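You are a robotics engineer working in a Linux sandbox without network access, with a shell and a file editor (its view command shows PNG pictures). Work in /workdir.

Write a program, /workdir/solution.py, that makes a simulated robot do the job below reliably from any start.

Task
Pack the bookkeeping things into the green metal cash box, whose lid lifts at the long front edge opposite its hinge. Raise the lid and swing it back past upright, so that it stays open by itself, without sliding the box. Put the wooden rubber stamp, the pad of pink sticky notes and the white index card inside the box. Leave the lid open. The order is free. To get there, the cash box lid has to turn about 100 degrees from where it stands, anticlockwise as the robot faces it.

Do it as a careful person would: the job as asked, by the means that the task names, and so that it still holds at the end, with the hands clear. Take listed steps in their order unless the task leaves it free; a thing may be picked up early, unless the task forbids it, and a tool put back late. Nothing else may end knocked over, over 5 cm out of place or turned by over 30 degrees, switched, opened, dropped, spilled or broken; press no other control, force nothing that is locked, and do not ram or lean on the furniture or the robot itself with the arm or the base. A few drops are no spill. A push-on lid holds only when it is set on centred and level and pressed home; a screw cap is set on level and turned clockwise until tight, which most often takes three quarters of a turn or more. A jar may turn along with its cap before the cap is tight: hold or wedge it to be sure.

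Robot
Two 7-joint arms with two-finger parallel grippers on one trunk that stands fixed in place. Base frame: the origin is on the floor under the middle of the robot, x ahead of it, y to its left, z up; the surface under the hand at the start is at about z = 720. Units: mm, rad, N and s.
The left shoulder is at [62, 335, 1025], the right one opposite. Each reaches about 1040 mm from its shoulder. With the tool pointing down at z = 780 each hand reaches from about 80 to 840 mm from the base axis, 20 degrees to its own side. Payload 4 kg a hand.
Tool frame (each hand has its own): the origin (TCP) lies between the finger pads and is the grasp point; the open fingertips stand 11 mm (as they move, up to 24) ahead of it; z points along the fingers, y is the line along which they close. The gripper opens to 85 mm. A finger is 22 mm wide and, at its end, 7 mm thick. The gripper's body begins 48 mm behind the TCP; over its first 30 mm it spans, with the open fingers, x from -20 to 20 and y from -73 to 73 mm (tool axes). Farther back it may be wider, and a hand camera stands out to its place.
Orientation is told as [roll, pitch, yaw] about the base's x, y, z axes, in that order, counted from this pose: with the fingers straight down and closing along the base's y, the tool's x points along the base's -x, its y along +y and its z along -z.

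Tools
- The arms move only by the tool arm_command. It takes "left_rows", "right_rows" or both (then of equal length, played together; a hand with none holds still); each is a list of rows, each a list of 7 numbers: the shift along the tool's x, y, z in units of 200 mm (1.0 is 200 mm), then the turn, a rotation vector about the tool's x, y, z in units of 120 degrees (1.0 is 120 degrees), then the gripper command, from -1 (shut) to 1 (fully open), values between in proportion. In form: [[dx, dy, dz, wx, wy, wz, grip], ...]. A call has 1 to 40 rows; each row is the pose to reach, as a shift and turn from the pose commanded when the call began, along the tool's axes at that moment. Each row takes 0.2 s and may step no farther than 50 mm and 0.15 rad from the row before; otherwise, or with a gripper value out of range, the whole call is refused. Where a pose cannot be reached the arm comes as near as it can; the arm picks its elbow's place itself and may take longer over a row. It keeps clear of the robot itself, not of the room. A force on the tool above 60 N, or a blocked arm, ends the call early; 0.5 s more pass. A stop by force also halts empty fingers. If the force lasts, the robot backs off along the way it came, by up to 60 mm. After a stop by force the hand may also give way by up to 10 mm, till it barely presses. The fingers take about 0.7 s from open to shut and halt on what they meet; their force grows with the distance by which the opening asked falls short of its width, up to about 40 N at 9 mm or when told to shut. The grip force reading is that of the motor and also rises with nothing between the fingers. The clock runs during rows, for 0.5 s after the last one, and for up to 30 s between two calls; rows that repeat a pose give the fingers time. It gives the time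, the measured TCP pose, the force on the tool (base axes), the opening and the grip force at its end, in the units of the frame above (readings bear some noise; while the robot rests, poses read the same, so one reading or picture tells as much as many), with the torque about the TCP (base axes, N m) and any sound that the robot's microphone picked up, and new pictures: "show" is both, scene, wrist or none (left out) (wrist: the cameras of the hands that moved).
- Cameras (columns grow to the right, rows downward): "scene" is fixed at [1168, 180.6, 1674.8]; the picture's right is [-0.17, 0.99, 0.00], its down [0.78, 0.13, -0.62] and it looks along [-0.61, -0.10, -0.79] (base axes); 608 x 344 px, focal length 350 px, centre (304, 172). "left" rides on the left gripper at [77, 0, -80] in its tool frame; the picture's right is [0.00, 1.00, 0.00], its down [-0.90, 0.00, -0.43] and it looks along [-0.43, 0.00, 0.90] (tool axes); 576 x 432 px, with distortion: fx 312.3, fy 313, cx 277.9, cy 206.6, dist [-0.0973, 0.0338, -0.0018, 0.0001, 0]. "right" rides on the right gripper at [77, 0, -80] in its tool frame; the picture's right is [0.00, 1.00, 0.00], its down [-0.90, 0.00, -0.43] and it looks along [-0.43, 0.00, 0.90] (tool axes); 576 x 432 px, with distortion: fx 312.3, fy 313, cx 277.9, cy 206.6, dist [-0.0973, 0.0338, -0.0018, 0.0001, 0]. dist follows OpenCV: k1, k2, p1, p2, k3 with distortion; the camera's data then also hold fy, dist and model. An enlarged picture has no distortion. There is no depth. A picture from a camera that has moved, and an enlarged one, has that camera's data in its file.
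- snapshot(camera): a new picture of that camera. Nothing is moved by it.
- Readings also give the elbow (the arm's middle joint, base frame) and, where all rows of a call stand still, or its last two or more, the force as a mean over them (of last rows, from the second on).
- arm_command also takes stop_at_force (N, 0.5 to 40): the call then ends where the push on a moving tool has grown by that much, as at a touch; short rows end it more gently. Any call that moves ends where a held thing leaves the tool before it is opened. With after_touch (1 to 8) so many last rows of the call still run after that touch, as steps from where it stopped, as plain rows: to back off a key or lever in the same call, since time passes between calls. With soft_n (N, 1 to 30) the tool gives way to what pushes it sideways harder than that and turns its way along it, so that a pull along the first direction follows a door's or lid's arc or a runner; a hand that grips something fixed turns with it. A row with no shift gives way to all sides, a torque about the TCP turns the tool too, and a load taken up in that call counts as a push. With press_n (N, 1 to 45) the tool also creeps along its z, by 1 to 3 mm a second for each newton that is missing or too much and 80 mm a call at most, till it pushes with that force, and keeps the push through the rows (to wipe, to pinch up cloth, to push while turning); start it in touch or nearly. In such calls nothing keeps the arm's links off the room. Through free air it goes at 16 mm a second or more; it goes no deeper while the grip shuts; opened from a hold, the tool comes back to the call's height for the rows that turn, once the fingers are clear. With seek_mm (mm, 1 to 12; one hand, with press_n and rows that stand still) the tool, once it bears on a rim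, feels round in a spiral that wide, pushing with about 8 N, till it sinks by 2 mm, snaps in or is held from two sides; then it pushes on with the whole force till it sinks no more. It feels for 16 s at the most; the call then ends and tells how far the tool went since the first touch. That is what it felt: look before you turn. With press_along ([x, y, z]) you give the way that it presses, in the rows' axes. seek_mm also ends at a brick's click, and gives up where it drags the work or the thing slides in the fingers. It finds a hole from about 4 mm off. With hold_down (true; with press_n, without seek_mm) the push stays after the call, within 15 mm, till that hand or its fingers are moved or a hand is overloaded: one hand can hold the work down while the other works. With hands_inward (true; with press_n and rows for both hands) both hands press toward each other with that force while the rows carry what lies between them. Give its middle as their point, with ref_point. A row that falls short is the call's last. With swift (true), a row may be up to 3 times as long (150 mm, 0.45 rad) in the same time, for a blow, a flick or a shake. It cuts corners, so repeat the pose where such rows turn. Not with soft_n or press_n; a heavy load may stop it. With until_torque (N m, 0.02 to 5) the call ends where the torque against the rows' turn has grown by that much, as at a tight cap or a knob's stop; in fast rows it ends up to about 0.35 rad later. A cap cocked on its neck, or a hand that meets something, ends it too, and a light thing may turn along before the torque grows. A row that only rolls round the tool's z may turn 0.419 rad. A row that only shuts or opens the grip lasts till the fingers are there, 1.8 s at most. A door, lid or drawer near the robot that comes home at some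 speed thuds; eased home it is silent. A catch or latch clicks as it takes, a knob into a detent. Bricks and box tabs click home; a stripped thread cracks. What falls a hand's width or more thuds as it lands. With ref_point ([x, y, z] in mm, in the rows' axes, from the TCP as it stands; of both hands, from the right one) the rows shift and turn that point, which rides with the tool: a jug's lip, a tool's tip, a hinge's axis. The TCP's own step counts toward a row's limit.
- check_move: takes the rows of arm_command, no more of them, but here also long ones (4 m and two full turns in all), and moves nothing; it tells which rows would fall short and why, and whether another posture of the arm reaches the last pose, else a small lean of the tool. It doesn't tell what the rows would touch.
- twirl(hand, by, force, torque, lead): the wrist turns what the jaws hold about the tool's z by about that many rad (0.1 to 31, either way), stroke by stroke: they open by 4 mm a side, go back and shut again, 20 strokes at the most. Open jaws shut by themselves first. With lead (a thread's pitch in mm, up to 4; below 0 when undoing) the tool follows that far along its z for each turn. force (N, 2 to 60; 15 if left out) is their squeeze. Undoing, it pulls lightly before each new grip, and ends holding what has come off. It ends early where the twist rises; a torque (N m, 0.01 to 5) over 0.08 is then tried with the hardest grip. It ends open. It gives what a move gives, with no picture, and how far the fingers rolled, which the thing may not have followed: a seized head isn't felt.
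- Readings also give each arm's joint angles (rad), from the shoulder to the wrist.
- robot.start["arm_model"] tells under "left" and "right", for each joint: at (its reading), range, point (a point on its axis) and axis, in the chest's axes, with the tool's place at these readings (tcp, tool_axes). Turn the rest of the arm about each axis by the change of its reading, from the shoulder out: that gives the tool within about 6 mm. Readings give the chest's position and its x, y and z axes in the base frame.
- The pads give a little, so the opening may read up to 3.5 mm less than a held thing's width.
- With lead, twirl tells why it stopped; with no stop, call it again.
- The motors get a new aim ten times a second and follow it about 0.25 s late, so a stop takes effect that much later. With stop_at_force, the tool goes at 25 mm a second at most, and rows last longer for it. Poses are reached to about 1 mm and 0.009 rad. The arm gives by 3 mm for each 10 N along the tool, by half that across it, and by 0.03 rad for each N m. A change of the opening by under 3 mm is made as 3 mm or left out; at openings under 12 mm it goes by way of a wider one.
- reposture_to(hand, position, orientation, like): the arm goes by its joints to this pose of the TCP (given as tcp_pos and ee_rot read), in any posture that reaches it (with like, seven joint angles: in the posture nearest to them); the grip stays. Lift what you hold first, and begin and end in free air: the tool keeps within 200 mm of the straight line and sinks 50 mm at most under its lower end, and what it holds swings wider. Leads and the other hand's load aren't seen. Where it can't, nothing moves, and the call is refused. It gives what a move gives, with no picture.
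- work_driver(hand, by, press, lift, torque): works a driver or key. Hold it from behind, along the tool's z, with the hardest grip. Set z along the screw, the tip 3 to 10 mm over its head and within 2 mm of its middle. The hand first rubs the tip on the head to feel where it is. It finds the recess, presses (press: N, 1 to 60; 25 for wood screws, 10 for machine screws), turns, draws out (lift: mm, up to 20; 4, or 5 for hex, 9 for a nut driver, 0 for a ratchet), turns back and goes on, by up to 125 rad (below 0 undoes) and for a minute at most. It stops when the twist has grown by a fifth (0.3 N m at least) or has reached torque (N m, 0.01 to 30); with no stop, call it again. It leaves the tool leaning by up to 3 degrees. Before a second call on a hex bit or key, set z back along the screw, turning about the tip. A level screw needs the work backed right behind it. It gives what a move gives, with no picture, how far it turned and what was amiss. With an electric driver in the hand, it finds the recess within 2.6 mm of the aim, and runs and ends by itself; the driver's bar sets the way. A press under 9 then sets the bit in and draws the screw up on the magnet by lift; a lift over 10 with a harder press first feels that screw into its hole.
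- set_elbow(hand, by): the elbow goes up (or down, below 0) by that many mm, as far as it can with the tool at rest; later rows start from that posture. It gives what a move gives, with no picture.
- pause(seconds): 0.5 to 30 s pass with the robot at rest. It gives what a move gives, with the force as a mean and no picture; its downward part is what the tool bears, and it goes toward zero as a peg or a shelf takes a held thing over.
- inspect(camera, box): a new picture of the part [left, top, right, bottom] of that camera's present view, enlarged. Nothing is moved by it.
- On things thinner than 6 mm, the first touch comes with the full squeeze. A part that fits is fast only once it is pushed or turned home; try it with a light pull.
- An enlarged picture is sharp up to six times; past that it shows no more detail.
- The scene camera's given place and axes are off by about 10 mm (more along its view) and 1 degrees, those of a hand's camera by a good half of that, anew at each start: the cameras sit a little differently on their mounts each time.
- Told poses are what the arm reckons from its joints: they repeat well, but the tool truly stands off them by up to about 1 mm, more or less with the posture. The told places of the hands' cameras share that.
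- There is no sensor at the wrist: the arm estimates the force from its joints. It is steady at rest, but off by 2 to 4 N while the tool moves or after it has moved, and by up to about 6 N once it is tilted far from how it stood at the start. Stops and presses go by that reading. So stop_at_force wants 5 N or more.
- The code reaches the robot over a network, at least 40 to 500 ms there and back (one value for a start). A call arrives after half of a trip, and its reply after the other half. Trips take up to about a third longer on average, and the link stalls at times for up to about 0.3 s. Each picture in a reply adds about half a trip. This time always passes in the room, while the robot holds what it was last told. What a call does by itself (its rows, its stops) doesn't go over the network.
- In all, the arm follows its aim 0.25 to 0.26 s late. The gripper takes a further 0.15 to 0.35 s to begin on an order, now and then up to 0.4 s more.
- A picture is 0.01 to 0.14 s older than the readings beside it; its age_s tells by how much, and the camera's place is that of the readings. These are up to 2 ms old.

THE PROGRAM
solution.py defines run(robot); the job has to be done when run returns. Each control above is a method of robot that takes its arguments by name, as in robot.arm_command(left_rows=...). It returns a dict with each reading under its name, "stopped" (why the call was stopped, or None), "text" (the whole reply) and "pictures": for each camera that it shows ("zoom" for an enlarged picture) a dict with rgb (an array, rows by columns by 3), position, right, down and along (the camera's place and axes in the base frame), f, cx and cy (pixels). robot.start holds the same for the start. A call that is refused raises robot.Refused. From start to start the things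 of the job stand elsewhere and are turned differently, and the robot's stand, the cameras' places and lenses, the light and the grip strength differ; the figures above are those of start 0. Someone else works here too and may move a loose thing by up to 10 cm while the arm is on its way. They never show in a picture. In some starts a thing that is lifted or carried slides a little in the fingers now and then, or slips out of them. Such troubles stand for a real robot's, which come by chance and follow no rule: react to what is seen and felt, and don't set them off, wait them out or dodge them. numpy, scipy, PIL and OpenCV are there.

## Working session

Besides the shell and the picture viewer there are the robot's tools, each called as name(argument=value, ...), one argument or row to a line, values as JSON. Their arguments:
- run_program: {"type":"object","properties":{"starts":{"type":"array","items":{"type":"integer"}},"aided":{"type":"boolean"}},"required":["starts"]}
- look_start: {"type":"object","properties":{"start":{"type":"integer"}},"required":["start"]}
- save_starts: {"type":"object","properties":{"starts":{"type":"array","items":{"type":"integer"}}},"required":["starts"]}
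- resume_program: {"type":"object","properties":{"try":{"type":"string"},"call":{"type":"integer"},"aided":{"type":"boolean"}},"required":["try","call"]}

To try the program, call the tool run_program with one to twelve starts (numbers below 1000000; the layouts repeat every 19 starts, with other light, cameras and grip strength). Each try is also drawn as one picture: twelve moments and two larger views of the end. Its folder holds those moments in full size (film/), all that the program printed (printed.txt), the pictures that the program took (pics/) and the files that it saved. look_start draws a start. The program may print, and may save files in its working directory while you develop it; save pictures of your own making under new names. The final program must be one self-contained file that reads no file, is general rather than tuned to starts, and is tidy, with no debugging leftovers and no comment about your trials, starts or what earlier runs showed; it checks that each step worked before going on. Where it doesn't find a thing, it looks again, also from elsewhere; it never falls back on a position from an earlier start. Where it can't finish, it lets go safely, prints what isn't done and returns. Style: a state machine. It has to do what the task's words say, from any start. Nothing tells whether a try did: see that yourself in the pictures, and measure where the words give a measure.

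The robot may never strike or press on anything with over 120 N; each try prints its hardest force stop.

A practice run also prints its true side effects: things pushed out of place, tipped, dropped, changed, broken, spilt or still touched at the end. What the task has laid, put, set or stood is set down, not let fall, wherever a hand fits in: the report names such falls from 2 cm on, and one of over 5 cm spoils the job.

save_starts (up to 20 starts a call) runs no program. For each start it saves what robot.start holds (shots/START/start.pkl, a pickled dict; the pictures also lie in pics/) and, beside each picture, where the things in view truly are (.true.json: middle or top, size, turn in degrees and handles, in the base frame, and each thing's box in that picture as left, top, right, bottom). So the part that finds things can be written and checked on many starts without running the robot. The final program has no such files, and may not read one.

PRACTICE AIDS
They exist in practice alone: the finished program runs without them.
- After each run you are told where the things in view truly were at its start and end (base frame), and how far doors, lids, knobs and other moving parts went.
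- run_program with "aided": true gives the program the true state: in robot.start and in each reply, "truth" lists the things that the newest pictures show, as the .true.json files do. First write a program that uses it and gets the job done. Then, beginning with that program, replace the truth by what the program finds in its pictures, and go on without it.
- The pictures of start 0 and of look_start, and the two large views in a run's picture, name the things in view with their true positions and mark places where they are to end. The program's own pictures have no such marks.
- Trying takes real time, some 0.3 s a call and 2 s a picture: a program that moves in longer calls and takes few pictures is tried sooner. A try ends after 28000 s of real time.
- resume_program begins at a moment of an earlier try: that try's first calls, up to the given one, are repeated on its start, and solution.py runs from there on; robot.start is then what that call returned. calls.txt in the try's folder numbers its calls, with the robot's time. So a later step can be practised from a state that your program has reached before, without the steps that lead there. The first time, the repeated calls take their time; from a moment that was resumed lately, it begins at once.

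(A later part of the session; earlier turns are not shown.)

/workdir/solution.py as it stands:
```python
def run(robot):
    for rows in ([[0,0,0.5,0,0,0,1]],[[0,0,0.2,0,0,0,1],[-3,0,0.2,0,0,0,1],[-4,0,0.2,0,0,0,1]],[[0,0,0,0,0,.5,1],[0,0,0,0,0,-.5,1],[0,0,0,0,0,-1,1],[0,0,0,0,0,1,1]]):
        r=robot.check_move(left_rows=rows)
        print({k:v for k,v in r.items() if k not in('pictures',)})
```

```bash
cd /workdir && cat build.sh && wc -l src/*.py && cat src/p1_base.py src/p2_vision.py
```

```text
#!/bin/sh
cd /workdir
python3 - "$@" <<'PY'
import sys
parts=[open(f'src/{n}.py').read().strip('\n') for n in('p1_base','p2_vision','p3_arm','p4_plans','p5_job')]
s='\n\n\n'.join(parts)+'\n'
open('final.py','w').write(s)
if 'dev' in sys.argv: s+=open('src/dev.py').read()
open('solution.py','w').write(s)
PY
python3 -m py_compile solution.py && wc -l solution.py
   64 src/dev.py
  180 src/p1_base.py
  410 src/p2_vision.py
  195 src/p3_arm.py
  186 src/p4_plans.py
  426 src/p5_job.py
 1461 total
"""Opens the green cash box and packs the index card, the sticky notes and the stamp into it.

The right hand lifts the lid by its tab and then watches the box; the left hand packs.
Lengths are in mm, angles in rad, places in the base frame unless said otherwise.
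"""
import itertools
from collections import Counter
from dataclasses import dataclass, field, replace
from functools import cached_property

import cv2
import numpy as np
from numpy import radians
from scipy.ndimage import map_coordinates
from scipy.spatial.transform import Rotation

TABLE = 720.0
UP = np.array([0.0, 0.0, 1.0])
FINGERS_DOWN = np.diag([-1.0, 1.0, -1.0])
OPEN = 85.0
CARD, PAD, STAMP = "index card", "sticky notes", "rubber stamp"


# ---------------------------------------------------------------- geometry

def unit(vector):
    return np.asarray(vector, float) / np.linalg.norm(vector)


def level(vector):
    return np.asarray(vector, float) * (1, 1, 0)


def at_height(point, z):
    return np.array([point[0], point[1], z], float)


def heading(angle):
    return np.array([np.cos(angle), np.sin(angle), 0.0])


def bearing(vector):
    return np.arctan2(vector[1], vector[0])


def yaw_of(pose):
    return bearing(pose.axes[:, 0])


def wrapped(angle, period=2 * np.pi):
    return (angle + period / 2) % period - period / 2


def turned(rotation_vector):
    return Rotation.from_rotvec(rotation_vector).as_matrix()


def turn_of(matrix):
    return Rotation.from_matrix(matrix).as_rotvec()


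def yawed(angle):
    c, s = np.cos(angle), np.sin(angle)
    return np.array([[c, -s, 0], [s, c, 0], [0, 0, 1.0]])


class Pose:
    """A place and a set of axes (the columns of a rotation matrix)."""

    def __init__(self, place, axes):
        self.place = np.asarray(place, float)
        self.axes = axes

    def __mul__(self, other):
        return Pose(self.out(other.place), self.axes @ other.axes)

    def inverse(self):
        return Pose(-self.place @ self.axes, self.axes.T)

    def out(self, points):
        return np.asarray(points, float) @ self.axes.T + self.place

    def into(self, points):
        return (points - self.place) @ self.axes

    def shifted(self, shift):
        return Pose(self.place + shift, self.axes)

    def backed(self, distance):
        return self.shifted(-self.axes[:, 2] * distance)


def attitude(twist, lean=0.0, toward=0.0):
    """Tool axes: camera side at the bearing twist, then fingers tipped by lean to a bearing."""
    return turned(np.cross(heading(toward), UP) * lean) @ yawed(twist + np.pi) @ FINGERS_DOWN


def swing_and_twist(axes, lowest_twist):
    normal = np.cross(-UP, axes[:, 2])
    size = np.linalg.norm(normal)
    swing = normal / max(size, 1e-9) * np.arctan2(size, -axes[2, 2])
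    twist = bearing(turned(-swing) @ axes[:, 0])
    return swing, (twist - lowest_twist) % (2 * np.pi) + lowest_twist


def corners(xs, ys, zs):
    return np.array(list(itertools.product(xs, ys, zs)), float)


def ring(half_x, half_y, radius, z, steps=4):
    """Points round a level rectangle with rounded corners."""
    points = []
    for quarter, (sx, sy) in enumerate([(1, 1), (-1, 1), (-1, -1), (1, -1)]):
        middle = np.array([sx * (half_x - radius), sy * (half_y - radius), z])
        points += [middle + radius * heading((quarter + k / steps) * np.pi / 2) for k in range(steps + 1)]
    return np.array(points)


def discs(profile):
    return np.array([radius * heading(k * np.pi / 10) + z * UP for radius, z in profile for k in range(20)])


# ---------------------------------------------------------------- shapes

# Each shape is a list of convex parts; its origin is the middle of its underside.
CARD_HALF = np.array([63.5, 38.0])
PAD_HALF, PAD_HEIGHT = 38.0, 10.0
KNOB_RADIUS, KNOB_HEIGHT = 15.5, 62.0
SHAPES = {
    CARD: [corners((-CARD_HALF[0], CARD_HALF[0]), (-CARD_HALF[1], CARD_HALF[1]), (1.5,))],
    PAD: [corners((-PAD_HALF, PAD_HALF), (-PAD_HALF, PAD_HALF), (0, PAD_HEIGHT))],
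    STAMP: [np.vstack([ring(30, 13.5, 2, 4, 1), ring(30, 13.5, 2, 18, 1)]),
            discs([(7, 18), (7, 38)]),
            discs([(7, 36)] + [(KNOB_RADIUS * np.cos(a), KNOB_HEIGHT + KNOB_RADIUS * np.sin(a))
                               for a in radians(np.arange(-30, 90, 18))])],
}
# The stamp stands, lies on a long side of its block, or lies on an end of it.
RESTS = {
    CARD: [Pose((0, 0, 0), np.eye(3))],
    PAD: [Pose((0, 0, 0), np.eye(3))],
    STAMP: [Pose((0, 0, 0), np.eye(3)),
            Pose((0, 39, 14.5), turned([radians(89), 0, 0])),
            Pose((-39, 0, 33.5), turned([0, radians(108), 0]))],
}

# The box: x runs from its front to its hinge, y along the hinge to the left.
BOX_HALF = np.array([84.0, 125.0])
BOX_FLOOR, BOX_RIM, BOX_WALL = 4.0, 53.0, 3.0
HINGE = np.array([85.6, 0.0, 54.0])
LID_OPEN = radians(105)
BODY_SHAPE = [np.vstack([ring(76.5, 117.5, 8, 0), ring(83.5, 124, 8, BOX_RIM)])]
LID_SHAPE = [np.vstack([ring(83.5, 124, 7, 54), ring(81, 122, 6, 76), ring(70, 112, 10, 83)]),
             corners((-90.5, -80), (-34, 34), (56, 64))]


def lid_pose(box, angle):
    axes = turned([0, angle, 0])
    return box * Pose(HINGE - axes @ HINGE, axes)


def box_shape(box, lid_angle):
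    lid = lid_pose(box, lid_angle)
    return [box.out(part) for part in BODY_SHAPE] + [lid.out(part) for part in LID_SHAPE]


def fingertip(opening):
    """How far the fingertips stand ahead of the TCP; they ride on links 57 mm long."""
    return np.sqrt(57 ** 2 - (opening / 2 - 5) ** 2) - 31


def finger_shape(opening):
    tip, half = fingertip(opening), opening / 2
    parts = []
    for side in (-1, 1):
        parts.append(corners((-12, 12), (side * (half - 1), side * (half + 14)), (tip + 1, tip - 40)))
        parts.append(np.vstack([corners((-20, 20), (side * (half - 2), side * (half + 33)), (tip - 38,)),
                                corners((-20, 20), (0, side * 75), (-68,))]))
    return parts


# ---------------------------------------------------------------- seeing

CAMERA_MOUNT = Pose((76.8, 0, -79.6), np.array([[0, -0.9035, -0.4286], [1, 0, 0], [0, -0.4286, 0.9035]]))
MOUNT_SPREAD = np.array([4, 4, 7, 0.009, 0.009, 0.009])
EDGE_STEP = {"green": 0.06, PAD: 0.03, STAMP: 0.1, CARD: 0.025, "dark": 0.2}
LEAST_AND_MOST_AREA = {PAD: (2200, 10000), STAMP: (800, 5000), CARD: (3500, 14000)}


def nudge(error):
    return Pose(error[:3], turned(error[3:]))


class View:
    """A picture, freed of distortion, with its camera's pose and the part that the fingers hide."""

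    def __init__(self, picture, mount_error=np.zeros(6), opening=None):
        self.focal = np.array([picture["f"], picture.get("fy", picture["f"])], float)
        self.centre = np.array([picture["cx"], picture["cy"]], float)
        self.rgb = np.ascontiguousarray(picture["rgb"])
        if picture.get("dist") is not None:
            matrix = np.vstack([np.c_[np.diag(self.focal), self.centre], UP])
            self.rgb = cv2.undistort(self.rgb, matrix, np.array(picture["dist"], float))
        told = Pose(picture["position"], np.array([picture["right"], picture["down"], picture["along"]], float).T)
        self.camera = told * nudge(mount_error)
        self.tool = told * CAMERA_MOUNT.inverse()
        self.clear = np.zeros(self.rgb.shape[:2], bool)
        self.clear[3:-3, 3:-3] = True
        if opening is not None:
            self.hide([self.tool.out(part) for part in finger_shape(opening)], 4)

    def pixels(self, points):
        seen = self.camera.into(points)
        return seen[..., :2] / np.maximum(seen[..., 2:], 5) * self.focal + self.centre

    def on_level(self, pixels, z):
        flat = (np.asarray(pixels, float) - self.centre) / self.focal
        rays = np.concatenate([flat, np.ones_like(flat[..., :1])], -1) @ self.camera.axes.T
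        return self.camera.place + rays * (z - self.camera.place[2]) / np.minimum(rays[..., 2:], -1e-3)

    def scale(self, point):
        """Pixels per mm at a point."""
        return self.focal[0] / max(self.camera.into(point)[2], 5)

    def silhouette(self, parts):
        mask = np.zeros(self.clear.shape, np.uint8)
        for part in parts:
            hull = cv2.convexHull(np.clip(self.pixels(part), -4000, 4000).astype(np.float32))
            cv2.fillConvexPoly(mask, np.round(hull * 8).astype(np.int32), 1, shift=3)
        return mask > 0

    def hide(self, parts, margin=2):
        hidden = cv2.dilate(self.silhouette(parts).astype(np.uint8), np.ones((2 * margin + 1,) * 2))
        self.clear &= hidden == 0

    def sample(self, image, pixels, outside=None):
        mode = "nearest" if outside is None else "constant"
        return map_coordinates(image.astype(np.float32), [pixels[..., 1], pixels[..., 0]],
                               order=1, mode=mode, cval=outside or 0)

    def shows(self, pixels):
        return self.sample(self.clear, pixels, outside=0) > 0.99

    @cached_property
    def cues(self):
        """Images that are high on each thing. They are ratios of colours, so shade leaves them alone."""
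        smooth = cv2.GaussianBlur(self.rgb.astype(np.float32), (0, 0), 0.8)
        red, green, blue = np.log(smooth + 12).transpose(2, 0, 1)
        greenness = green - (red + blue) / 2
        return {"green": greenness, PAD: np.minimum(red - green, -2 * greenness) / 2, STAMP: red - blue,
                CARD: blue, "dark": -smooth.max(2) / 100}

    @cached_property
    def masks(self):
        """Pixels of each thing's colour, judged against the tint of the bright table."""
        cues = self.cues
        brightness = -cues["dark"]
        pale = (brightness > 0.6 * np.percentile(brightness, 97)) & (np.abs(cues["green"]) < 0.07)
        pale &= cues[STAMP] < 0.45
        tint = {name: np.median(cue[pale]) if pale.sum() > 2000 else 0.0 for name, cue in cues.items()}
        masks = {"green": cues["green"] > tint["green"] + 0.16,
                 PAD: (cues[PAD] > tint[PAD] + 0.045) & (cues[STAMP] < tint[STAMP] + 0.3) & (brightness > 0.7),
                 STAMP: (cues[STAMP] > tint[STAMP] + 0.27) & (cues["green"] < 0.12) & (brightness > 0.4),
                 CARD: (brightness > 0.5 * np.percentile(brightness, 97)) & (cues[STAMP] < tint[STAMP] + 0.15)
                 & (cues["green"] < tint["green"] + 0.1) & (cues[PAD] < tint[PAD] + 0.04)}
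        return {name: cv2.morphologyEx(mask.astype(np.uint8), cv2.MORPH_OPEN, np.ones((3, 3))) > 0
                for name, mask in masks.items()}

    def blobs(self, name, z, least, most):
        """Patches of a thing's colour whose area, at height z, lies between two sizes: (mask, middle)."""
        closed = cv2.morphologyEx((self.masks[name] & self.clear).astype(np.uint8), cv2.MORPH_CLOSE, np.ones((3, 3)))
        count, labels, stats, middles = cv2.connectedComponentsWithStats(closed)
        for label in sorted(range(1, count), key=lambda k: -stats[k, cv2.CC_STAT_AREA]):
            middle = self.on_level(middles[label], z)
            if least < stats[label, cv2.CC_STAT_AREA] / self.scale(middle) ** 2 < most and in_workspace(middle):
                yield labels == label, middle


def in_workspace(point):
    return 230 < point[0] < 1000 and -520 < point[1] < 620


def find_edges(view, cue, pixels, normals, reach):
    """Along each outward normal, the offset and the height of the cue's steepest drop."""
    offsets = np.arange(-reach - 1, reach + 1.01, 0.5)
    profile = view.sample(view.cues[cue], pixels[:, None] + normals[:, None] * offsets[:, None])
    drop, offsets = profile[:, :-4] - profile[:, 4:], offsets[2:-2]
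    best = np.clip((drop * (1 - 0.5 * np.abs(offsets) / reach)).argmax(1), 1, len(offsets) - 2)
    before, peak, after = (drop[np.arange(len(best)), best + k] for k in (-1, 0, 1))
    between = np.clip((after - before) / np.maximum(2 * (2 * peak - before - after), 1e-6), -1, 1)
    return offsets[best] + between / 2, peak


def outline(view, parts):
    """Samples of a shape's outline, as weights on its corner points, and their outward normals."""
    pixels = [view.pixels(part).astype(np.float32) for part in parts]
    hulls = [cv2.convexHull(points, returnPoints=False)[:, 0] for points in pixels]
    firsts = np.cumsum([0] + [len(part) for part in parts])
    weights, normals = [], []
    for index, (points, hull) in enumerate(zip(pixels, hulls)):
        sides = points[np.roll(hull, -1)] - points[hull]
        lengths = np.linalg.norm(sides, axis=1) + 1e-6
        ends = np.cumsum(lengths)
        count = int(np.clip(ends[-1] / 4, 12, 140))
        for distance in (np.arange(count) + 0.5) * ends[-1] / count:
            side = np.searchsorted(ends, distance)
            rest = (ends[side] - distance) / lengths[side]
            spot = tuple(map(float, points[hull[side]] + sides[side] * (1 - rest)))
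            if any(cv2.pointPolygonTest(pixels[k][hulls[k]], spot, True) > -0.5
                   for k in range(len(parts)) if k != index):
                continue
            row = np.zeros(firsts[-1])
            row[firsts[index] + hull[side]] += rest
            row[firsts[index] + hull[(side + 1) % len(hull)]] += 1 - rest
            weights.append(row)
            normals.append((sides[side, 1] / lengths[side], -sides[side, 0] / lengths[side]))
    return np.array(weights).reshape(-1, firsts[-1]), np.array(normals).reshape(-1, 2)


def descend(project, values, guess, spread, normals, offsets, tolerance):
    """One robust least-squares step that moves projected points by offsets along their normals."""
    here = project(values)
    slopes = np.array([((project(values + step) - here) * normals).sum(1) / 0.02
                       for step in np.diag(spread * 0.02)]).T
    drift, step = (values - guess) / spread, np.zeros(len(values))
    for _ in range(4):
        weights = 0.3 / (1 + ((offsets - slopes @ step) / tolerance) ** 2)
        step = np.linalg.solve(slopes.T * weights @ slopes + np.eye(len(values)), slopes.T @ (weights * offsets) - drift)
    return values + step * spread


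def fit_shape(view, cue, shape, guess, spread, reach=12):
    """Fits shape(values) to the edges in a view.

    Gives the values, the share of the visible outline that lies on an edge, and the share that is visible.
    """
    values = guess = np.array(guess, float)
    support = visible = 0.0
    for width in (reach, reach, reach * 0.7, reach / 2, reach / 3, 3, 3):
        width = max(3, round(width))
        weights, normals = outline(view, shape(values))
        pixels = weights @ view.pixels(np.vstack(shape(values)))
        shown = view.shows(pixels)
        offsets, heights = find_edges(view, cue, pixels, normals, width)
        good = shown & (heights > EDGE_STEP[cue]) & view.shows(pixels + normals * offsets[:, None])
        if good.sum() < 8:
            return values, 0.0, 0.0
        support, visible = (good & (np.abs(offsets) < 2)).sum() / shown.sum(), shown.mean()
        values = descend(lambda v: weights[good] @ view.pixels(np.vstack(shape(v))), values, guess,
                         np.array(spread, float), normals[good], offsets[good], width / 3)
    return values, support, visible


def fit_mount(picture, opening):
    """The error of a hand camera's pose on its mount, from where it sees its own fingers; or None."""
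    view = View(picture)
    half, tip = opening / 2, fingertip(opening)
    lines = [((-6, half, tip + 0.2), (6, half, tip + 0.2), (0, 0, 1)),
             ((-10.8, half, tip - 32), (-10.8, half, tip - 6), (-1, 0, 0)),
             ((9, half + 1.5, tip - 0.5), (9, half + 6, tip - 0.5), (0, 0, 1)),
             ((6.5, half + 13.5, tip - 32), (6.5, half + 13.5, tip - 15), (0, 1, 0))]
    points, ahead, outside = [], [], []
    for (start, end, out), side in itertools.product(lines, (-1, 1)):
        run = np.linspace(start, end, 10) * (1, side, 1)
        points.append(run)
        ahead.append(run + unit(run[-1] - run[0]))
        outside.append(run + np.multiply(out, (1, side, 1)))
    points, ahead, outside = (view.tool.out(np.vstack(group)) for group in (points, ahead, outside))
    told = view.camera

    def project(error, what=points):
        seen = (told * nudge(error)).into(what)
        return seen[:, :2] / seen[:, 2:] * view.focal + view.centre

    error = np.zeros(6)
    normals = (project(error, ahead) - project(error))[:, ::-1] * (1, -1)
    normals *= np.sign((normals * (project(error, outside) - project(error))).sum(1, keepdims=True))
    normals /= np.linalg.norm(normals, axis=1, keepdims=True)
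    sideways = np.arange(-16, 16.1, 1.3)
    shifts = corners(sideways, sideways, np.arange(-24, 24.1, 3))
    seen = told.into(points) - shifts[:, None]
    pixels = seen[..., :2] / seen[..., 2:] * view.focal + view.centre
    dark = view.cues["dark"]
    contrast = view.sample(dark, pixels - 4 * normals) - view.sample(dark, pixels + 4 * normals)
    error[:3] = shifts[np.clip(contrast, -0.7, 0.7).sum(1).argmax()]
    for width in (6, 5, 4, 3, 3):
        offsets, heights = find_edges(view, "dark", project(error), normals, width)
        good = heights > EDGE_STEP["dark"]
        error = descend(lambda e: project(e)[good], error, np.zeros(6), MOUNT_SPREAD,
                        normals[good], offsets[good], width / 4)
    on_edge = (good & (np.abs(offsets) < 1.5)).reshape(len(lines), 2, -1).mean(2)
    return error if on_edge.mean(0).min() > 0.6 else None


def flat_pose(values, z):
    return Pose((values[0], values[1], z), yawed(values[2]))


def overlap(view, mask, parts):
    drawn = view.silhouette(parts) & view.clear
    return (drawn & mask).sum() / max((drawn | mask).sum(), 1)


def fit_blob(view, cue, blob, middle, shapes, yaws):
    """Lays each shape over a patch at each yaw, and fits the likeliest.

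    Gives (quality, index of the shape, values) for the best.
    """
    trials = []
    for (index, shape), yaw in itertools.product(enumerate(shapes), yaws):
        values = np.array([middle[0], middle[1], yaw])
        rows, columns = np.nonzero((view.silhouette(shape(values)) & view.clear)[::2, ::2])
        if len(rows):
            values[:2] += (middle - view.on_level((2 * columns.mean(), 2 * rows.mean()), middle[2]))[:2]
            trials.append((overlap(view, blob, shape(values)), index, values))
    best = (0.0, 0, None)
    reach = np.clip(np.sqrt(blob.sum()) / 6, 4, 25)
    for _, index, values in sorted(trials, key=lambda trial: -trial[0])[:3]:
        values, support, visible = fit_shape(view, cue, shapes[index], values, (30, 30, 0.5), reach)
        quality = min(support, overlap(view, blob, shapes[index](values)), visible + 0.25)
        best = max(best, (quality, index, values), key=lambda result: result[0])
    return best


def track_box(view, box, lid_angle):
    """Fits a box that is about where it was: (quality, pose, lid angle)."""
    values, support, visible = fit_shape(view, "green", lambda v: box_shape(flat_pose(v, TABLE), v[3]),
                                         (*box.place[:2], yaw_of(box), lid_angle),
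                                         (10, 10, 0.1, 0.2 if lid_angle else 1e-4))
    return min(support, visible + 0.4), flat_pose(values, TABLE), values[3]


def see_box(view):
    """The box's pose and its lid's angle; or None. Its front has the tab, or else faces the robot."""
    def shape_with(lid_angle):
        return lambda values: box_shape(flat_pose(values, TABLE), lid_angle)

    def sign_of_front(values):
        *others, tab = shapes[0](values)
        shown = (view.silhouette([tab]) & ~view.silhouette(others) & blob).sum()
        return shown / view.scale(middle) ** 2 + 150 * np.cos(values[2])

    lid_angles = (0.0, LID_OPEN)
    shapes = [shape_with(angle) for angle in lid_angles]
    for blob, middle in view.blobs("green", TABLE + 70, 12000, 150000):
        quality, index, values = fit_blob(view, "green", blob, middle, shapes, radians(np.arange(0, 360, 15)))
        if quality > 0.4:
            if index == 0:
                values = max(values, values + (0, 0, np.pi), key=sign_of_front)
            return track_box(view, flat_pose(values, TABLE), lid_angles[index])[1:]
    return None


def see_solid(view, name, z=TABLE):
    """Poses of patches that fit the pad or the stamp resting at height z: [(quality, pose)]."""
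    def shape_in(rest):
        return lambda values: [(flat_pose(values, z) * rest).out(part) for part in SHAPES[name]]

    shapes = [shape_in(rest) for rest in RESTS[name]]
    height, span = (8, 90) if name == PAD else (30, 360)
    found = []
    for blob, middle in itertools.islice(view.blobs(name, z + height, *LEAST_AND_MOST_AREA[name]), 5):
        quality, index, values = fit_blob(view, name, blob, middle, shapes, radians(np.arange(0, span, 20)))
        if quality > 0.6:
            found.append((quality, flat_pose(values, z) * RESTS[name][index]))
    return sorted(found, key=lambda result: -result[0])


class Map:
    """A view redrawn as seen from straight above, over a square of a level plane."""

    def __init__(self, view, middle, half, step):
        ticks = np.arange(-half, half + 1, step)
        self.view = view
        self.points = middle + np.stack([*np.meshgrid(ticks, ticks), np.zeros((len(ticks),) * 2)], -1)
        self.pixels = view.pixels(self.points)
        self.shown = cv2.erode(view.shows(self.pixels).astype(np.uint8), np.ones((3, 3))) > 0

    def draw(self, image):
        return self.view.sample(image, self.pixels)

    def slopes(self, cue):
        image = self.draw(self.view.cues[cue])
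        return [cv2.Sobel(image, cv2.CV_32F, *axis) / 4 * self.shown for axis in ((1, 0), (0, 1))]


def see_card(view, near, half, z=TABLE):
    """Poses of card-sized bright rectangles in a square round a point: [(quality, pose)]."""
    step = max(2.5, 1.2 / view.scale(at_height(near, z)))
    plan = Map(view, at_height(near, z + 1.5), half + 75, step)
    slope_x, slope_y = plan.slopes(CARD)
    size = 2 * int(78 / step) + 1
    score, yaw_at = np.zeros(plan.shown.shape, np.float32), np.zeros(plan.shown.shape)
    for yaw in radians(np.arange(0, 180, 3)):
        axes = yawed(yaw)[:2, :2]
        total = 0
        for axis in (0, 1):
            across, along = (slope_x * axes[0, k] + slope_y * axes[1, k] for k in (axis, 1 - axis))
            for sign in (-1, 1):
                edge = np.clip((-sign * across - np.abs(along)) / 0.05, 0, 1).astype(np.float32)
                ends = [sign * CARD_HALF[axis] * axes[:, axis] + end * CARD_HALF[1 - axis] * axes[:, 1 - axis]
                        for end in (-1, 1)]
                line = np.zeros((size, size), np.float32)
                cv2.line(line, *(tuple(np.round(end / step + size // 2).astype(int).tolist()) for end in ends), 1)
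                total = total + cv2.filter2D(edge, -1, line / line.sum(), borderType=cv2.BORDER_CONSTANT)
        yaw_at[total > score] = yaw
        score = np.maximum(score, total)
    found = []
    for _ in range(3):
        cell = np.unravel_index(score.argmax(), score.shape)
        spot = plan.points[cell]
        if score[cell] < 1:
            break
        score[np.linalg.norm(plan.points - spot, axis=-1) < 30] = 0
        values, support, visible = fit_shape(view, CARD, lambda v: [flat_pose(v, z).out(SHAPES[CARD][0])],
                                             (*spot[:2], yaw_at[cell]), (10, 10, 0.1), 5)
        pose = flat_pose(values, z)
        face = view.silhouette([pose.out(SHAPES[CARD][0] * (0.92, 0.88, 1))]) & view.clear
        white = (face & view.masks[CARD]).sum() / max(face.sum(), 1)
        quality = min(support, visible + 0.1, white)
        if quality > 0.6 and in_workspace(pose.place):
            found.append((quality, pose))
    return sorted(found, key=lambda result: -result[0])


def track_held_card(view, card):
    """The pose of a card that may have slid or turned in its own plane; or None."""
    def shape(values):
        return [(card * flat_pose(values, 0)).out(SHAPES[CARD][0])]

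    values, support, visible = fit_shape(view, CARD, shape, (0, 0, 0), (15, 15, 0.3), 20)
    return card * flat_pose(values, 0) if min(support, visible) > 0.6 else None


def see_thing(view, name, near, half):
    """Where a thing may be within about half of a point, the likeliest first."""
    found = see_card(view, near, half) if name == CARD else see_solid(view, name)
    doubt = [np.linalg.norm(level(pose.place - near)) / half / 5 - quality for quality, pose in found]
    return [found[k][1] for k in np.argsort(doubt)]


def see_colour_in_box(view, name, box):
    """A rough pose for a thing that leans or is partly covered, if its colour shows within the rim."""
    within = view.silhouette([box.out(ring(*BOX_HALF - 3, 8, BOX_RIM))])
    for blob, middle in view.blobs(name, TABLE + 15, *LEAST_AND_MOST_AREA[name]):
        if (blob & within).sum() > 0.97 * blob.sum():
            return Pose(at_height(middle, TABLE), box.axes)
    return None


def is_bare(view, spot, half):
    """Whether a square of the view shows nothing but table."""
    plan = Map(view, at_height(spot, TABLE), half, 3)
    plain = plan.shown & (plan.draw(view.masks[CARD]) > 0.5) & (np.hypot(*plan.slopes(CARD)) < 0.15)
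    return plain.mean() > 0.99


def see_table_edge(view, near):
    """The table's edge on the left arm's side as a pose on it with x pointing outward; or None."""
    plan = Map(view, at_height(near, TABLE), 330, 2.5)
    slope_x, slope_y = plan.slopes("dark")
    strength = np.hypot(slope_x, slope_y)
    strong = (strength > 0.35) & (plan.draw(view.cues["green"]) < 0.15)
    points, directions = plan.points[strong], np.arctan2(slope_y, slope_x)[strong]
    most, guess = 0, None
    for outward in radians(np.arange(70, 180, 1.0)):
        offsets = points[np.cos(directions - outward) > 0.95] @ heading(outward)
        counts, bins = np.histogram(offsets - near @ heading(outward), np.arange(-100, 400, 2.0))
        counts = counts[1:] + counts[:-1]
        if counts.max() > most:
            most, guess = counts.max(), (outward, bins[counts.argmax() + 1])
    if most < 70:
        return None
    edge = Pose(at_height(near, TABLE) + heading(guess[0]) * guess[1], yawed(guess[0]))
    for reach in (6, 3):
        line = edge.out(np.outer(np.arange(-250, 251, 4), (0, 1, 0)))
        pixels = view.pixels(line)
        normals = view.pixels(line - edge.axes[:, 0]) - pixels
        normals /= np.linalg.norm(normals, axis=1, keepdims=True)
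        offsets, heights = find_edges(view, "dark", pixels, normals, reach)
        good = view.shows(pixels) & (heights > EDGE_STEP["dark"])
        if good.sum() < 30:
            return None
        spots = view.on_level((pixels + normals * offsets[:, None])[good], TABLE)
        dx, dy, x, y = cv2.fitLine(spots[:, :2].astype(np.float32), cv2.DIST_WELSCH, 1.0, 0.01, 0.001)[:, 0]
        outward = np.array([dy, -dx, 0.0]) * np.sign(np.dot((dy, -dx, 0), edge.axes[:, 0]))
        edge = Pose((x, y, TABLE), yawed(bearing(outward)))
        edge = edge.shifted(edge.axes[:, 1] * edge.into(near)[1])
    return edge
```

```bash
cd /workdir && cat src/p3_arm.py src/p4_plans.py
```

```text
# ---------------------------------------------------------------- moving

WRIST_BACK, WRIST_REACH = 310.0, (270.0, 720.0)
LOWEST_TWIST = {"left": radians(-250), "right": radians(-110)}
TOUCH_FORCE = 7


class Trouble(Exception):
    """A step did not go as planned."""


class Arm:
    """One arm with its gripper and its camera."""

    def __init__(self, robot, side):
        self.robot, self.side, self.reading = robot, side, robot.start
        self.shoulder = np.add(robot.start["chest position"], robot.start["arm_model"][side]["point"][1])
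        self.upright_posture = self.read("joint angles")
        self.asked_opening = OPEN
        self.mount_error = None

    def read(self, name):
        return self.reading[f"{self.side}_{name}"]

    @property
    def pose(self):
        return Pose(self.read("tcp_pos"), Rotation.from_euler("xyz", self.read("ee_rot")).as_matrix() @ FINGERS_DOWN)

    def spare_reach(self, pose):
        distance = np.linalg.norm(pose.backed(WRIST_BACK).place - self.shoulder)
        return min(distance - WRIST_REACH[0], WRIST_REACH[1] - distance)

    def twist(self, pose):
        return swing_and_twist(pose.axes, LOWEST_TWIST[self.side])[1]

    def blend(self, start, goal, share):
        """A pose between two others, with the wrist turned the way round that it can go."""
        swings, twists = zip(*(swing_and_twist(pose.axes, LOWEST_TWIST[self.side]) for pose in (start, goal)))
        place, swing, twist = (a + (b - a) * share for a, b in ((start.place, goal.place), swings, twists))
        return Pose(place, turned(swing) @ attitude(twist))

    def line(self, start, goal, step=40.0):
        turn = sum(np.linalg.norm(turn_of(self.blend(start, goal, share).axes.T
                                          @ self.blend(start, goal, share + 0.25).axes))
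                   for share in np.arange(0, 1, 0.25))
        count = int(max(np.linalg.norm(goal.place - start.place) / step, turn / 0.12)) + 1
        return [self.blend(start, goal, k / count) for k in range(1, count + 1)]

    def play(self, poses, openings=None, **options):
        """Runs through poses, a row each. Gives the reason if the arm stopped on the way."""
        waiting = list(zip(poses, itertools.repeat(self.asked_opening) if openings is None else openings))
        while waiting:
            rows, to_tool = [], self.pose.inverse()
            for pose, opening in waiting[:40]:
                move = to_tool * pose
                turn = turn_of(move.axes)
                if rows and np.linalg.norm(turn) > 2.6:
                    break
                rows.append(np.r_[move.place / 200, turn / radians(120), 2 * opening / OPEN - 1].tolist())
                self.asked_opening = opening
            self.reading = self.robot.arm_command(**{f"{self.side}_rows": rows}, **options)
            if self.reading["stopped"]:
                return self.reading["stopped"]
            waiting = waiting[len(rows):]
        return None

    def miss(self, goal):
        move = self.pose.inverse() * goal
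        return max(np.linalg.norm(move.place), 150 * np.linalg.norm(turn_of(move.axes)))

    def follow(self, poses, openings=None):
        """Moves through free air and makes sure of arriving."""
        stopped = self.play(poses, openings)
        if not stopped and 1.5 < self.miss(poses[-1]) < 25:
            stopped = self.play(self.line(self.pose, poses[-1]))
        if stopped:
            raise Trouble(f"the {self.side} arm stopped: {stopped}")
        if self.miss(poses[-1]) > 5:
            raise Trouble(f"the {self.side} arm fell short")

    def go(self, goal, step=40.0):
        self.follow(self.line(self.pose, goal, step))

    def feel(self, goal, step=4.0):
        """Creeps toward a pose. Tells whether something stopped the hand."""
        return bool(self.play(self.line(self.pose, goal, step), stop_at_force=TOUCH_FORCE))

    def open_to(self, opening):
        self.play([self.pose] * 3, [opening] * 3)

    def reposture(self, goal, posture):
        orientation = Rotation.from_matrix(goal.axes @ FINGERS_DOWN).as_euler("xyz")
        self.reading = self.robot.reposture_to(hand=self.side, position=goal.place.tolist(),
                                               orientation=orientation.tolist(), like=list(posture))

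    def look(self):
        """A view from the hand. Until it has worked, the camera is first trued up on the open fingers."""
        picture = self.robot.snapshot(camera=self.side)["pictures"][self.side]
        opening = self.read("opening")
        if self.mount_error is None and opening > OPEN - 1:
            self.mount_error = fit_mount(picture, opening)
        return View(picture, np.zeros(6) if self.mount_error is None else self.mount_error, opening)


# ---------------------------------------------------------------- keeping clear

WALL_BLOCKS = [corners((side * 76, side * 84), (-125, 125), (0, BOX_RIM)) for side in (-1, 1)] \
    + [corners((-84, 84), (side * 117, side * 125), (0, BOX_RIM)) for side in (-1, 1)]
LID_BLOCKS = [corners((-91, 84), (-125, 125), (54, 83)), corners((-6, 6), (-52, 52), (83, 100))]
LID_STAYS = radians(92)


def hand_balls(opening):
    """The hand and its wrist as balls in the tool frame: rows of x, y, z and radius."""
    tip, half = fingertip(opening), opening / 2
    finger = [(x, half + 3.5, tip - back, 4) for x in (-7, 0, 7) for back in (4, 12)] \
        + [(x, half + 7, tip - back, 7) for x in (-5, 5) for back in (21, 32)] \
        + [(0, half + 16, tip - 52, 17), (0, half / 2 + 35, tip - 72, 19), (0, 54, -88, 20)]
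    body = [(0, 0, -90, 40), (82, 0, -90, 33), (55, 25, -190, 28), (55, -25, -190, 28)] \
        + [(0, 0, z, 47) for z in range(-130, -320, -45)]
    return np.vstack([finger, np.multiply(finger, (1, -1, 1, 1)), body])


def thing_balls(name, pose):
    """Points all over a thing at a pose, as balls without a size."""
    points = np.vstack([corners(*(np.linspace(low, high, 2 + int((high - low) / 12))
                                  for low, high in zip(part.min(0), part.max(0)))) for part in SHAPES[name]])
    return np.c_[pose.out(points), np.zeros(len(points))]


def middle_of(name, pose):
    points = np.vstack(SHAPES[name])
    return pose.out((points.min(0) + points.max(0)) / 2)


@dataclass
class Scene:
    """What has been seen of the box, the table's edge and the things."""
    box: Pose = None
    lid_angle: float = 0.0
    edge: Pose = None
    things: dict = field(default_factory=dict)

    def without(self, name):
        return replace(self, things={other: pose for other, pose in self.things.items() if other != name})

    def holds(self, name):
        """Whether a thing was last seen in the box."""
        if name not in self.things or self.lid_angle < LID_STAYS:
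            return False
        return bool((np.abs(self.box.into(middle_of(name, self.things[name]))[:2]) < BOX_HALF - 12).all())

    def room(self, balls, poses=(Pose((0, 0, 0), np.eye(3)),)):
        """The least gap between balls, carried through poses, and whatever stands on the table."""
        blocks = [(pose, part) for name, pose in self.things.items() if name != CARD for part in SHAPES[name]]
        if self.box is not None:
            blocks += [(self.box, part) for part in WALL_BLOCKS]
            blocks += [(lid_pose(self.box, self.lid_angle), part) for part in LID_BLOCKS]
        centres = np.stack([pose.out(balls[:, :3]) for pose in poses])
        least = np.inf
        for pose, part in blocks:
            local = pose.into(centres)
            gaps = np.maximum(part.min(0) - local, local - part.max(0))
            distances = np.linalg.norm(np.maximum(gaps, 0), axis=-1) + np.minimum(gaps.max(-1), 0)
            least = min(least, (distances - balls[:, 3]).min())
        return least

    def ways(self, arm, goal):
        """Chains of poses from the hand to a goal: straight, round the lid's left end, and ever higher."""
        start = arm.pose
        yield [start, goal]
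        bends = [[]]
        if self.box is not None:
            for aside in (225, 270):
                front, back = self.box.out([(-10, aside, 0), (260, aside, 0)])
                bends += [[front], [back], [back, front], [front, back]]
        for lift, spots in itertools.product(range(0, 330, 30), bends):
            z = max(start.place[2], goal.place[2]) + lift
            places = np.array([at_height(place, z) for place in (start.place, *spots, goal.place)])
            covered = np.r_[0, np.cumsum(np.linalg.norm(np.diff(places, axis=0), axis=1) + 1)]
            yield [start, *(Pose(place, arm.blend(start, goal, share).axes)
                            for place, share in zip(places, covered / covered[-1])), goal]

    def route(self, arm, goal, balls):
        """Row poses of the first way to a goal that is free and within reach."""
        needed = min(18, self.room(balls, [arm.pose, goal]) - 3)
        for chain in self.ways(arm, goal):
            if self.room(balls, chain) < needed or min(map(arm.spare_reach, chain[1:])) < -10:
                continue
            poses = [pose for leg in zip(chain, chain[1:]) for pose in arm.line(*leg, 30)]
            if self.room(balls, poses) >= needed:
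                return poses
        raise Trouble(f"there is no free way for the {arm.side} hand")


# ---------------------------------------------------------------- planning

CLOSE_LOOK, WIDE_LOOK = 130.0, 260.0
GRIP_WIDTH = {PAD: 2 * PAD_HALF, STAMP: 2 * KNOB_RADIUS}
RELEASE_OPENING = {PAD: OPEN, STAMP: 55.0, CARD: 70.0}
SLOTS = {PAD: (-25, 45), STAMP: (45, 55)}
OVER_RIM = BOX_RIM + 22
DRAG_OPENING, PINCH_OPENING = 16.0, 30.0
CARD_INSIDE_EDGE = 12.0


def strain(arm, scene, balls, poses):
    """What it costs that poses come near to things or to the end of the reach; infinite if too near."""
    reach = min(map(arm.spare_reach, poses))
    room = scene.room(balls, poses) if reach > 0 else 0
    return max(0, 18 - room) * 1.5 + max(0, 15 - reach) / 2 if room > 3 else np.inf


def twisting(arm, pose):
    """What it costs to twist an upright left hand to a pose; infinite beyond the wrist's range."""
    twist = arm.twist(pose)
    within = radians(-150) < twist - bearing(pose.backed(WRIST_BACK).place - arm.shoulder) < radians(100)
    return 1.5 * abs(twist - arm.twist(arm.pose)) if within else np.inf


def cheapest(options, what):
    """The choice with the least cost among (cost, choice)."""
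    cost, choice = min(options, key=lambda option: option[0], default=(np.inf, None))
    if cost == np.inf:
        raise Trouble(f"there is no room to {what}")
    return choice


def viewpoints(arm, scene, spot, distance):
    """Poses from which the left hand's camera sees a spot."""
    away = bearing(spot - arm.shoulder)
    camera = CAMERA_MOUNT.place
    sight = [(*(camera + ((0, 0, distance) - camera) * share), 8) for share in np.linspace(0.2, 0.65, 7)]
    balls = np.vstack([hand_balls(OPEN), sight])
    for twist, lean in itertools.product(radians(np.arange(-135, 91, 45)), radians([0, 12, 24, 36])):
        pose = Pose(spot, attitude(away + twist, lean, away)).backed(distance)
        slant = 1 + (pose.axes @ CAMERA_MOUNT.axes)[2, 2]
        yield strain(arm, scene, balls, [pose]) + twisting(arm, pose) + 30 * slant, pose


def grasps(arm, scene, name):
    """Poses in which the left hand closes on the pad's sides or on the stamp's knob."""
    thing, others = scene.things[name], scene.without(name)
    tip = fingertip(GRIP_WIDTH[name])
    if name == PAD:
        point, twists = thing.place, yaw_of(thing) + radians(np.arange(0, 360, 90))
    elif thing.axes[2, 2] > 0.9:
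        point, twists = thing.out((0, 0, KNOB_HEIGHT)), radians(np.arange(0, 360, 22.5))
    else:
        point, twists = thing.out((0, 0, KNOB_HEIGHT - 6)), bearing(thing.axes[:, 2]) + radians([0, 180])
    for twist, lean in itertools.product(twists, radians([0, -12, 12, -24, 24, -36, 36])):
        pose = Pose(point, attitude(twist, lean, twist)).backed(tip - 8 if name == PAD else 6)
        lowest = pose.out([(-11, 0, tip), (11, 0, tip)])[:, 2].min()
        pose = pose.shifted(UP * max(0, TABLE + 1.2 - lowest))
        way_in = [pose.backed(distance) for distance in (0, 45, 90)]
        yield strain(arm, others, hand_balls(OPEN), way_in) + twisting(arm, pose) + 30 * abs(lean), pose


def set_downs(arm, scene, name, grip, spots):
    """Poses in which the left hand sets a thing down as it rested before, at one of (cost, spot, yaws)."""
    rested, others = scene.things[name], scene.without(name)
    balls = np.vstack([hand_balls(RELEASE_OPENING[name]), thing_balls(name, grip)])
    for cost, spot, yaws in spots:
        for yaw in yaws:
            thing = Pose((0, 0, 0), yawed(yaw - yaw_of(rested)) @ rested.axes)
            place = spot - level(middle_of(name, thing)) + UP * (rested.place[2] - TABLE)
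            pose = thing.shifted(place) * grip.inverse()
            if twisting(arm, pose) < np.inf:
                way_down = [pose.shifted(UP * z) for z in (0, 25, 50, OVER_RIM)]
                yield cost + strain(arm, others, balls, way_down), pose


def box_spots(scene, name):
    yaws = yaw_of(scene.box) + radians(np.arange(0, 360, 90 if name == PAD else 45))
    for x, y in itertools.product(range(-45, 46, 10), range(-15, 86, 10)):
        yield np.hypot(*np.subtract((x, y), SLOTS[name])) / 5, scene.box.out((x, y, BOX_FLOOR)), yaws


def parking_spots(scene, view):
    """Bare places on the table beside the box's left end."""
    opened = replace(scene, lid_angle=LID_OPEN)
    for x, y in itertools.product(range(-30, 200, 20), range(190, 300, 15)):
        spot = scene.box.out((x, y, 0))
        space = min(opened.room(np.array([[*spot + 30 * UP, 0]])), -scene.edge.into(spot)[0] + 10)
        if space > 75 and is_bare(view, spot, 52):
            yield x / 30 + max(0, 100 - space) / 3, spot, yaw_of(scene.box) + radians(np.arange(0, 360, 45))


def hinders_lid(arm, scene, name):
    """Whether the open lid would touch a thing or be in the way of taking it."""
    if name not in scene.things:
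        return False
    opened = replace(scene, lid_angle=LID_OPEN)
    now, then = (min(cost for cost, _ in grasps(arm, case, name)) for case in (scene, opened))
    return then > now + 8 or replace(opened, things={}).room(thing_balls(name, scene.things[name])) < 12


def lid_hand(box, angle, radius, height, pitch, opening, lean):
    """The right hand with its lower fingertip at a radius and a height in the lid's own frame."""
    lid = lid_pose(box, angle)
    axes = lid.axes @ turned([0, pitch, 0]) @ np.array([[0, 0, 1], [1, 0, 0], [0, 1, 0]]) @ turned([0, lean, 0])
    return Pose(lid.out(HINGE + (-radius, 0, height)) - axes @ (0, -opening / 2, fingertip(opening)), axes)


def lid_stroke(box, radius):
    """Poses and openings that lift the tab on the lower finger, then lead the lid between both fingers."""
    for degrees in range(0, 100, 3):
        opening = np.interp(degrees, (50, 65, 85), (70, 56, 42))
        yield lid_hand(box, radians(degrees), np.interp(degrees, (42, 63), (radius, 147)),
                       np.interp(degrees, (0, 42, 63, 80, 100), (0, -1, -12, -4, 0)),
                       radians(np.interp(degrees, (0, 30, 60, 100), (15, 25, 25, -12))),
                       opening, radians(np.interp(degrees, (50, 100), (12, 0)))), opening
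    for opening in np.linspace(42, 80, 10):
        yield lid_hand(box, radians(99), 147, 0, radians(-12), opening, 0), opening


def card_strokes(arm, scene, longest):
    """Pairs of poses between which the fingertips, resting on the card, draw it toward the table's edge."""
    card, outward = scene.things[CARD].place, scene.edge.axes[:, 0]
    length = np.clip(-scene.edge.into(card)[0] - CARD_INSIDE_EDGE, 0, longest)
    away = bearing(card - arm.shoulder)
    for lean in radians([8, 16, 24, 32, 40]):
        axes = attitude(away, lean, away)
        start = Pose(card - 18 * outward - axes @ (-11, 0, fingertip(DRAG_OPENING)) + 1.5 * UP, axes)
        poses = [start.shifted(outward * run + UP * z) for run in np.linspace(0, length, 5) for z in (0, 60)]
        yield strain(arm, scene, hand_balls(DRAG_OPENING), poses) + 10 * lean, (start, poses[-2])


def hinders_card(arm, scene, name):
    """Whether a thing on the table stands in the way of the card or of the hand that draws it."""
    if name not in scene.things or scene.holds(name):
        return False
    card, only = scene.things[CARD], Scene(things={name: scene.things[name]})
    runs = np.linspace(0, -scene.edge.into(card.place)[0], 12)
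    way = [Pose(scene.edge.axes[:, 0] * run + 4 * UP, np.eye(3)) for run in runs]
    with_it, clear = (min(cost for cost, _ in card_strokes(arm, case, np.inf)) for case in (scene, scene.without(name)))
    return only.room(thing_balls(CARD, card), way) < 8 or with_it > clear + 12


def card_pinches(arm, scene):
    """Level poses beside the table in which the fingers close on the faces of the overhanging card."""
    card, edge = scene.things[CARD], scene.edge
    tip = fingertip(0)
    pad = corners(np.linspace(-10, 10, 6), (0,), tip - np.linspace(1.5, 31.5, 11))
    for slant, offset in itertools.product(radians(np.arange(-35, 36, 5)), range(-50, 51, 4)):
        toward = yaw_of(edge) + np.pi + slant
        tips = edge.out((9 + 11 * abs(np.sin(slant)), edge.into(card.place)[1] + offset, 2))
        pose = Pose(tips, attitude(toward - np.pi / 2, np.pi / 2, toward)).backed(tip)
        covered = (np.abs(card.into(pose.out(pad))[:, :2]) < CARD_HALF - 1).all(1).mean()
        askew = abs(wrapped(toward - yaw_of(card), np.pi / 2))
        crosswise = abs(np.sin(toward - yaw_of(card)))
        if covered > 0.25 and askew < radians(28) and arm.spare_reach(pose) > 0:
            yield 40 * max(0, 0.7 - covered) + 20 * askew + 6 * abs(slant) + 4 * crosswise \
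                + abs(pose.into(card.place)[0]) / 5, pose


def card_lay_downs(arm, scene, grip):
    """Poses and openings that stand the card's far edge on the box's floor and let its near edge down."""
    box, tip = scene.box, fingertip(0)
    holding = np.vstack([hand_balls(0), thing_balls(CARD, grip)])
    for quarter, x, tilt in itertools.product(range(4), (0, 10, 20), radians([38, 44, 50])):
        half = CARD_HALF[1 - quarter % 2]
        flat = box * Pose((x, half - 105, BOX_FLOOR + 3), yawed(quarter * np.pi / 2)) * grip.inverse()
        askew = np.arccos(np.clip(-flat.axes[:, 2] @ box.axes[:, 1], -1, 1))
        if askew > radians(50):
            continue
        far_edge = box.out((0, -105, BOX_FLOOR + 3))
        touch = Pose(far_edge, turned(box.axes[:, 0] * tilt)) * flat.shifted(-far_edge)
        lower = np.sign(-touch.axes[2, 1])
        first = touch.out((0, 0, tip))
        last = box.out((box.into(first)[0], 2 * half - 95, BOX_FLOOR + PAD_HEIGHT + 14))
        steps = []
        for share in np.linspace(0, 1, 13):
            opening = RELEASE_OPENING[CARD] * share
            tips = first + (last - first) * share
            steps.append((Pose(tips - touch.axes @ (0, lower * opening / 2, fingertip(opening)), touch.axes), opening))
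        cost = strain(arm, scene, holding, [touch.shifted(UP * z) for z in (0, 30, 60)]) \
            + max(strain(arm, scene, hand_balls(opening), [pose]) for pose, opening in steps[3::3])
        yield cost + 20 * askew + 15 * tilt + x / 10, steps
```

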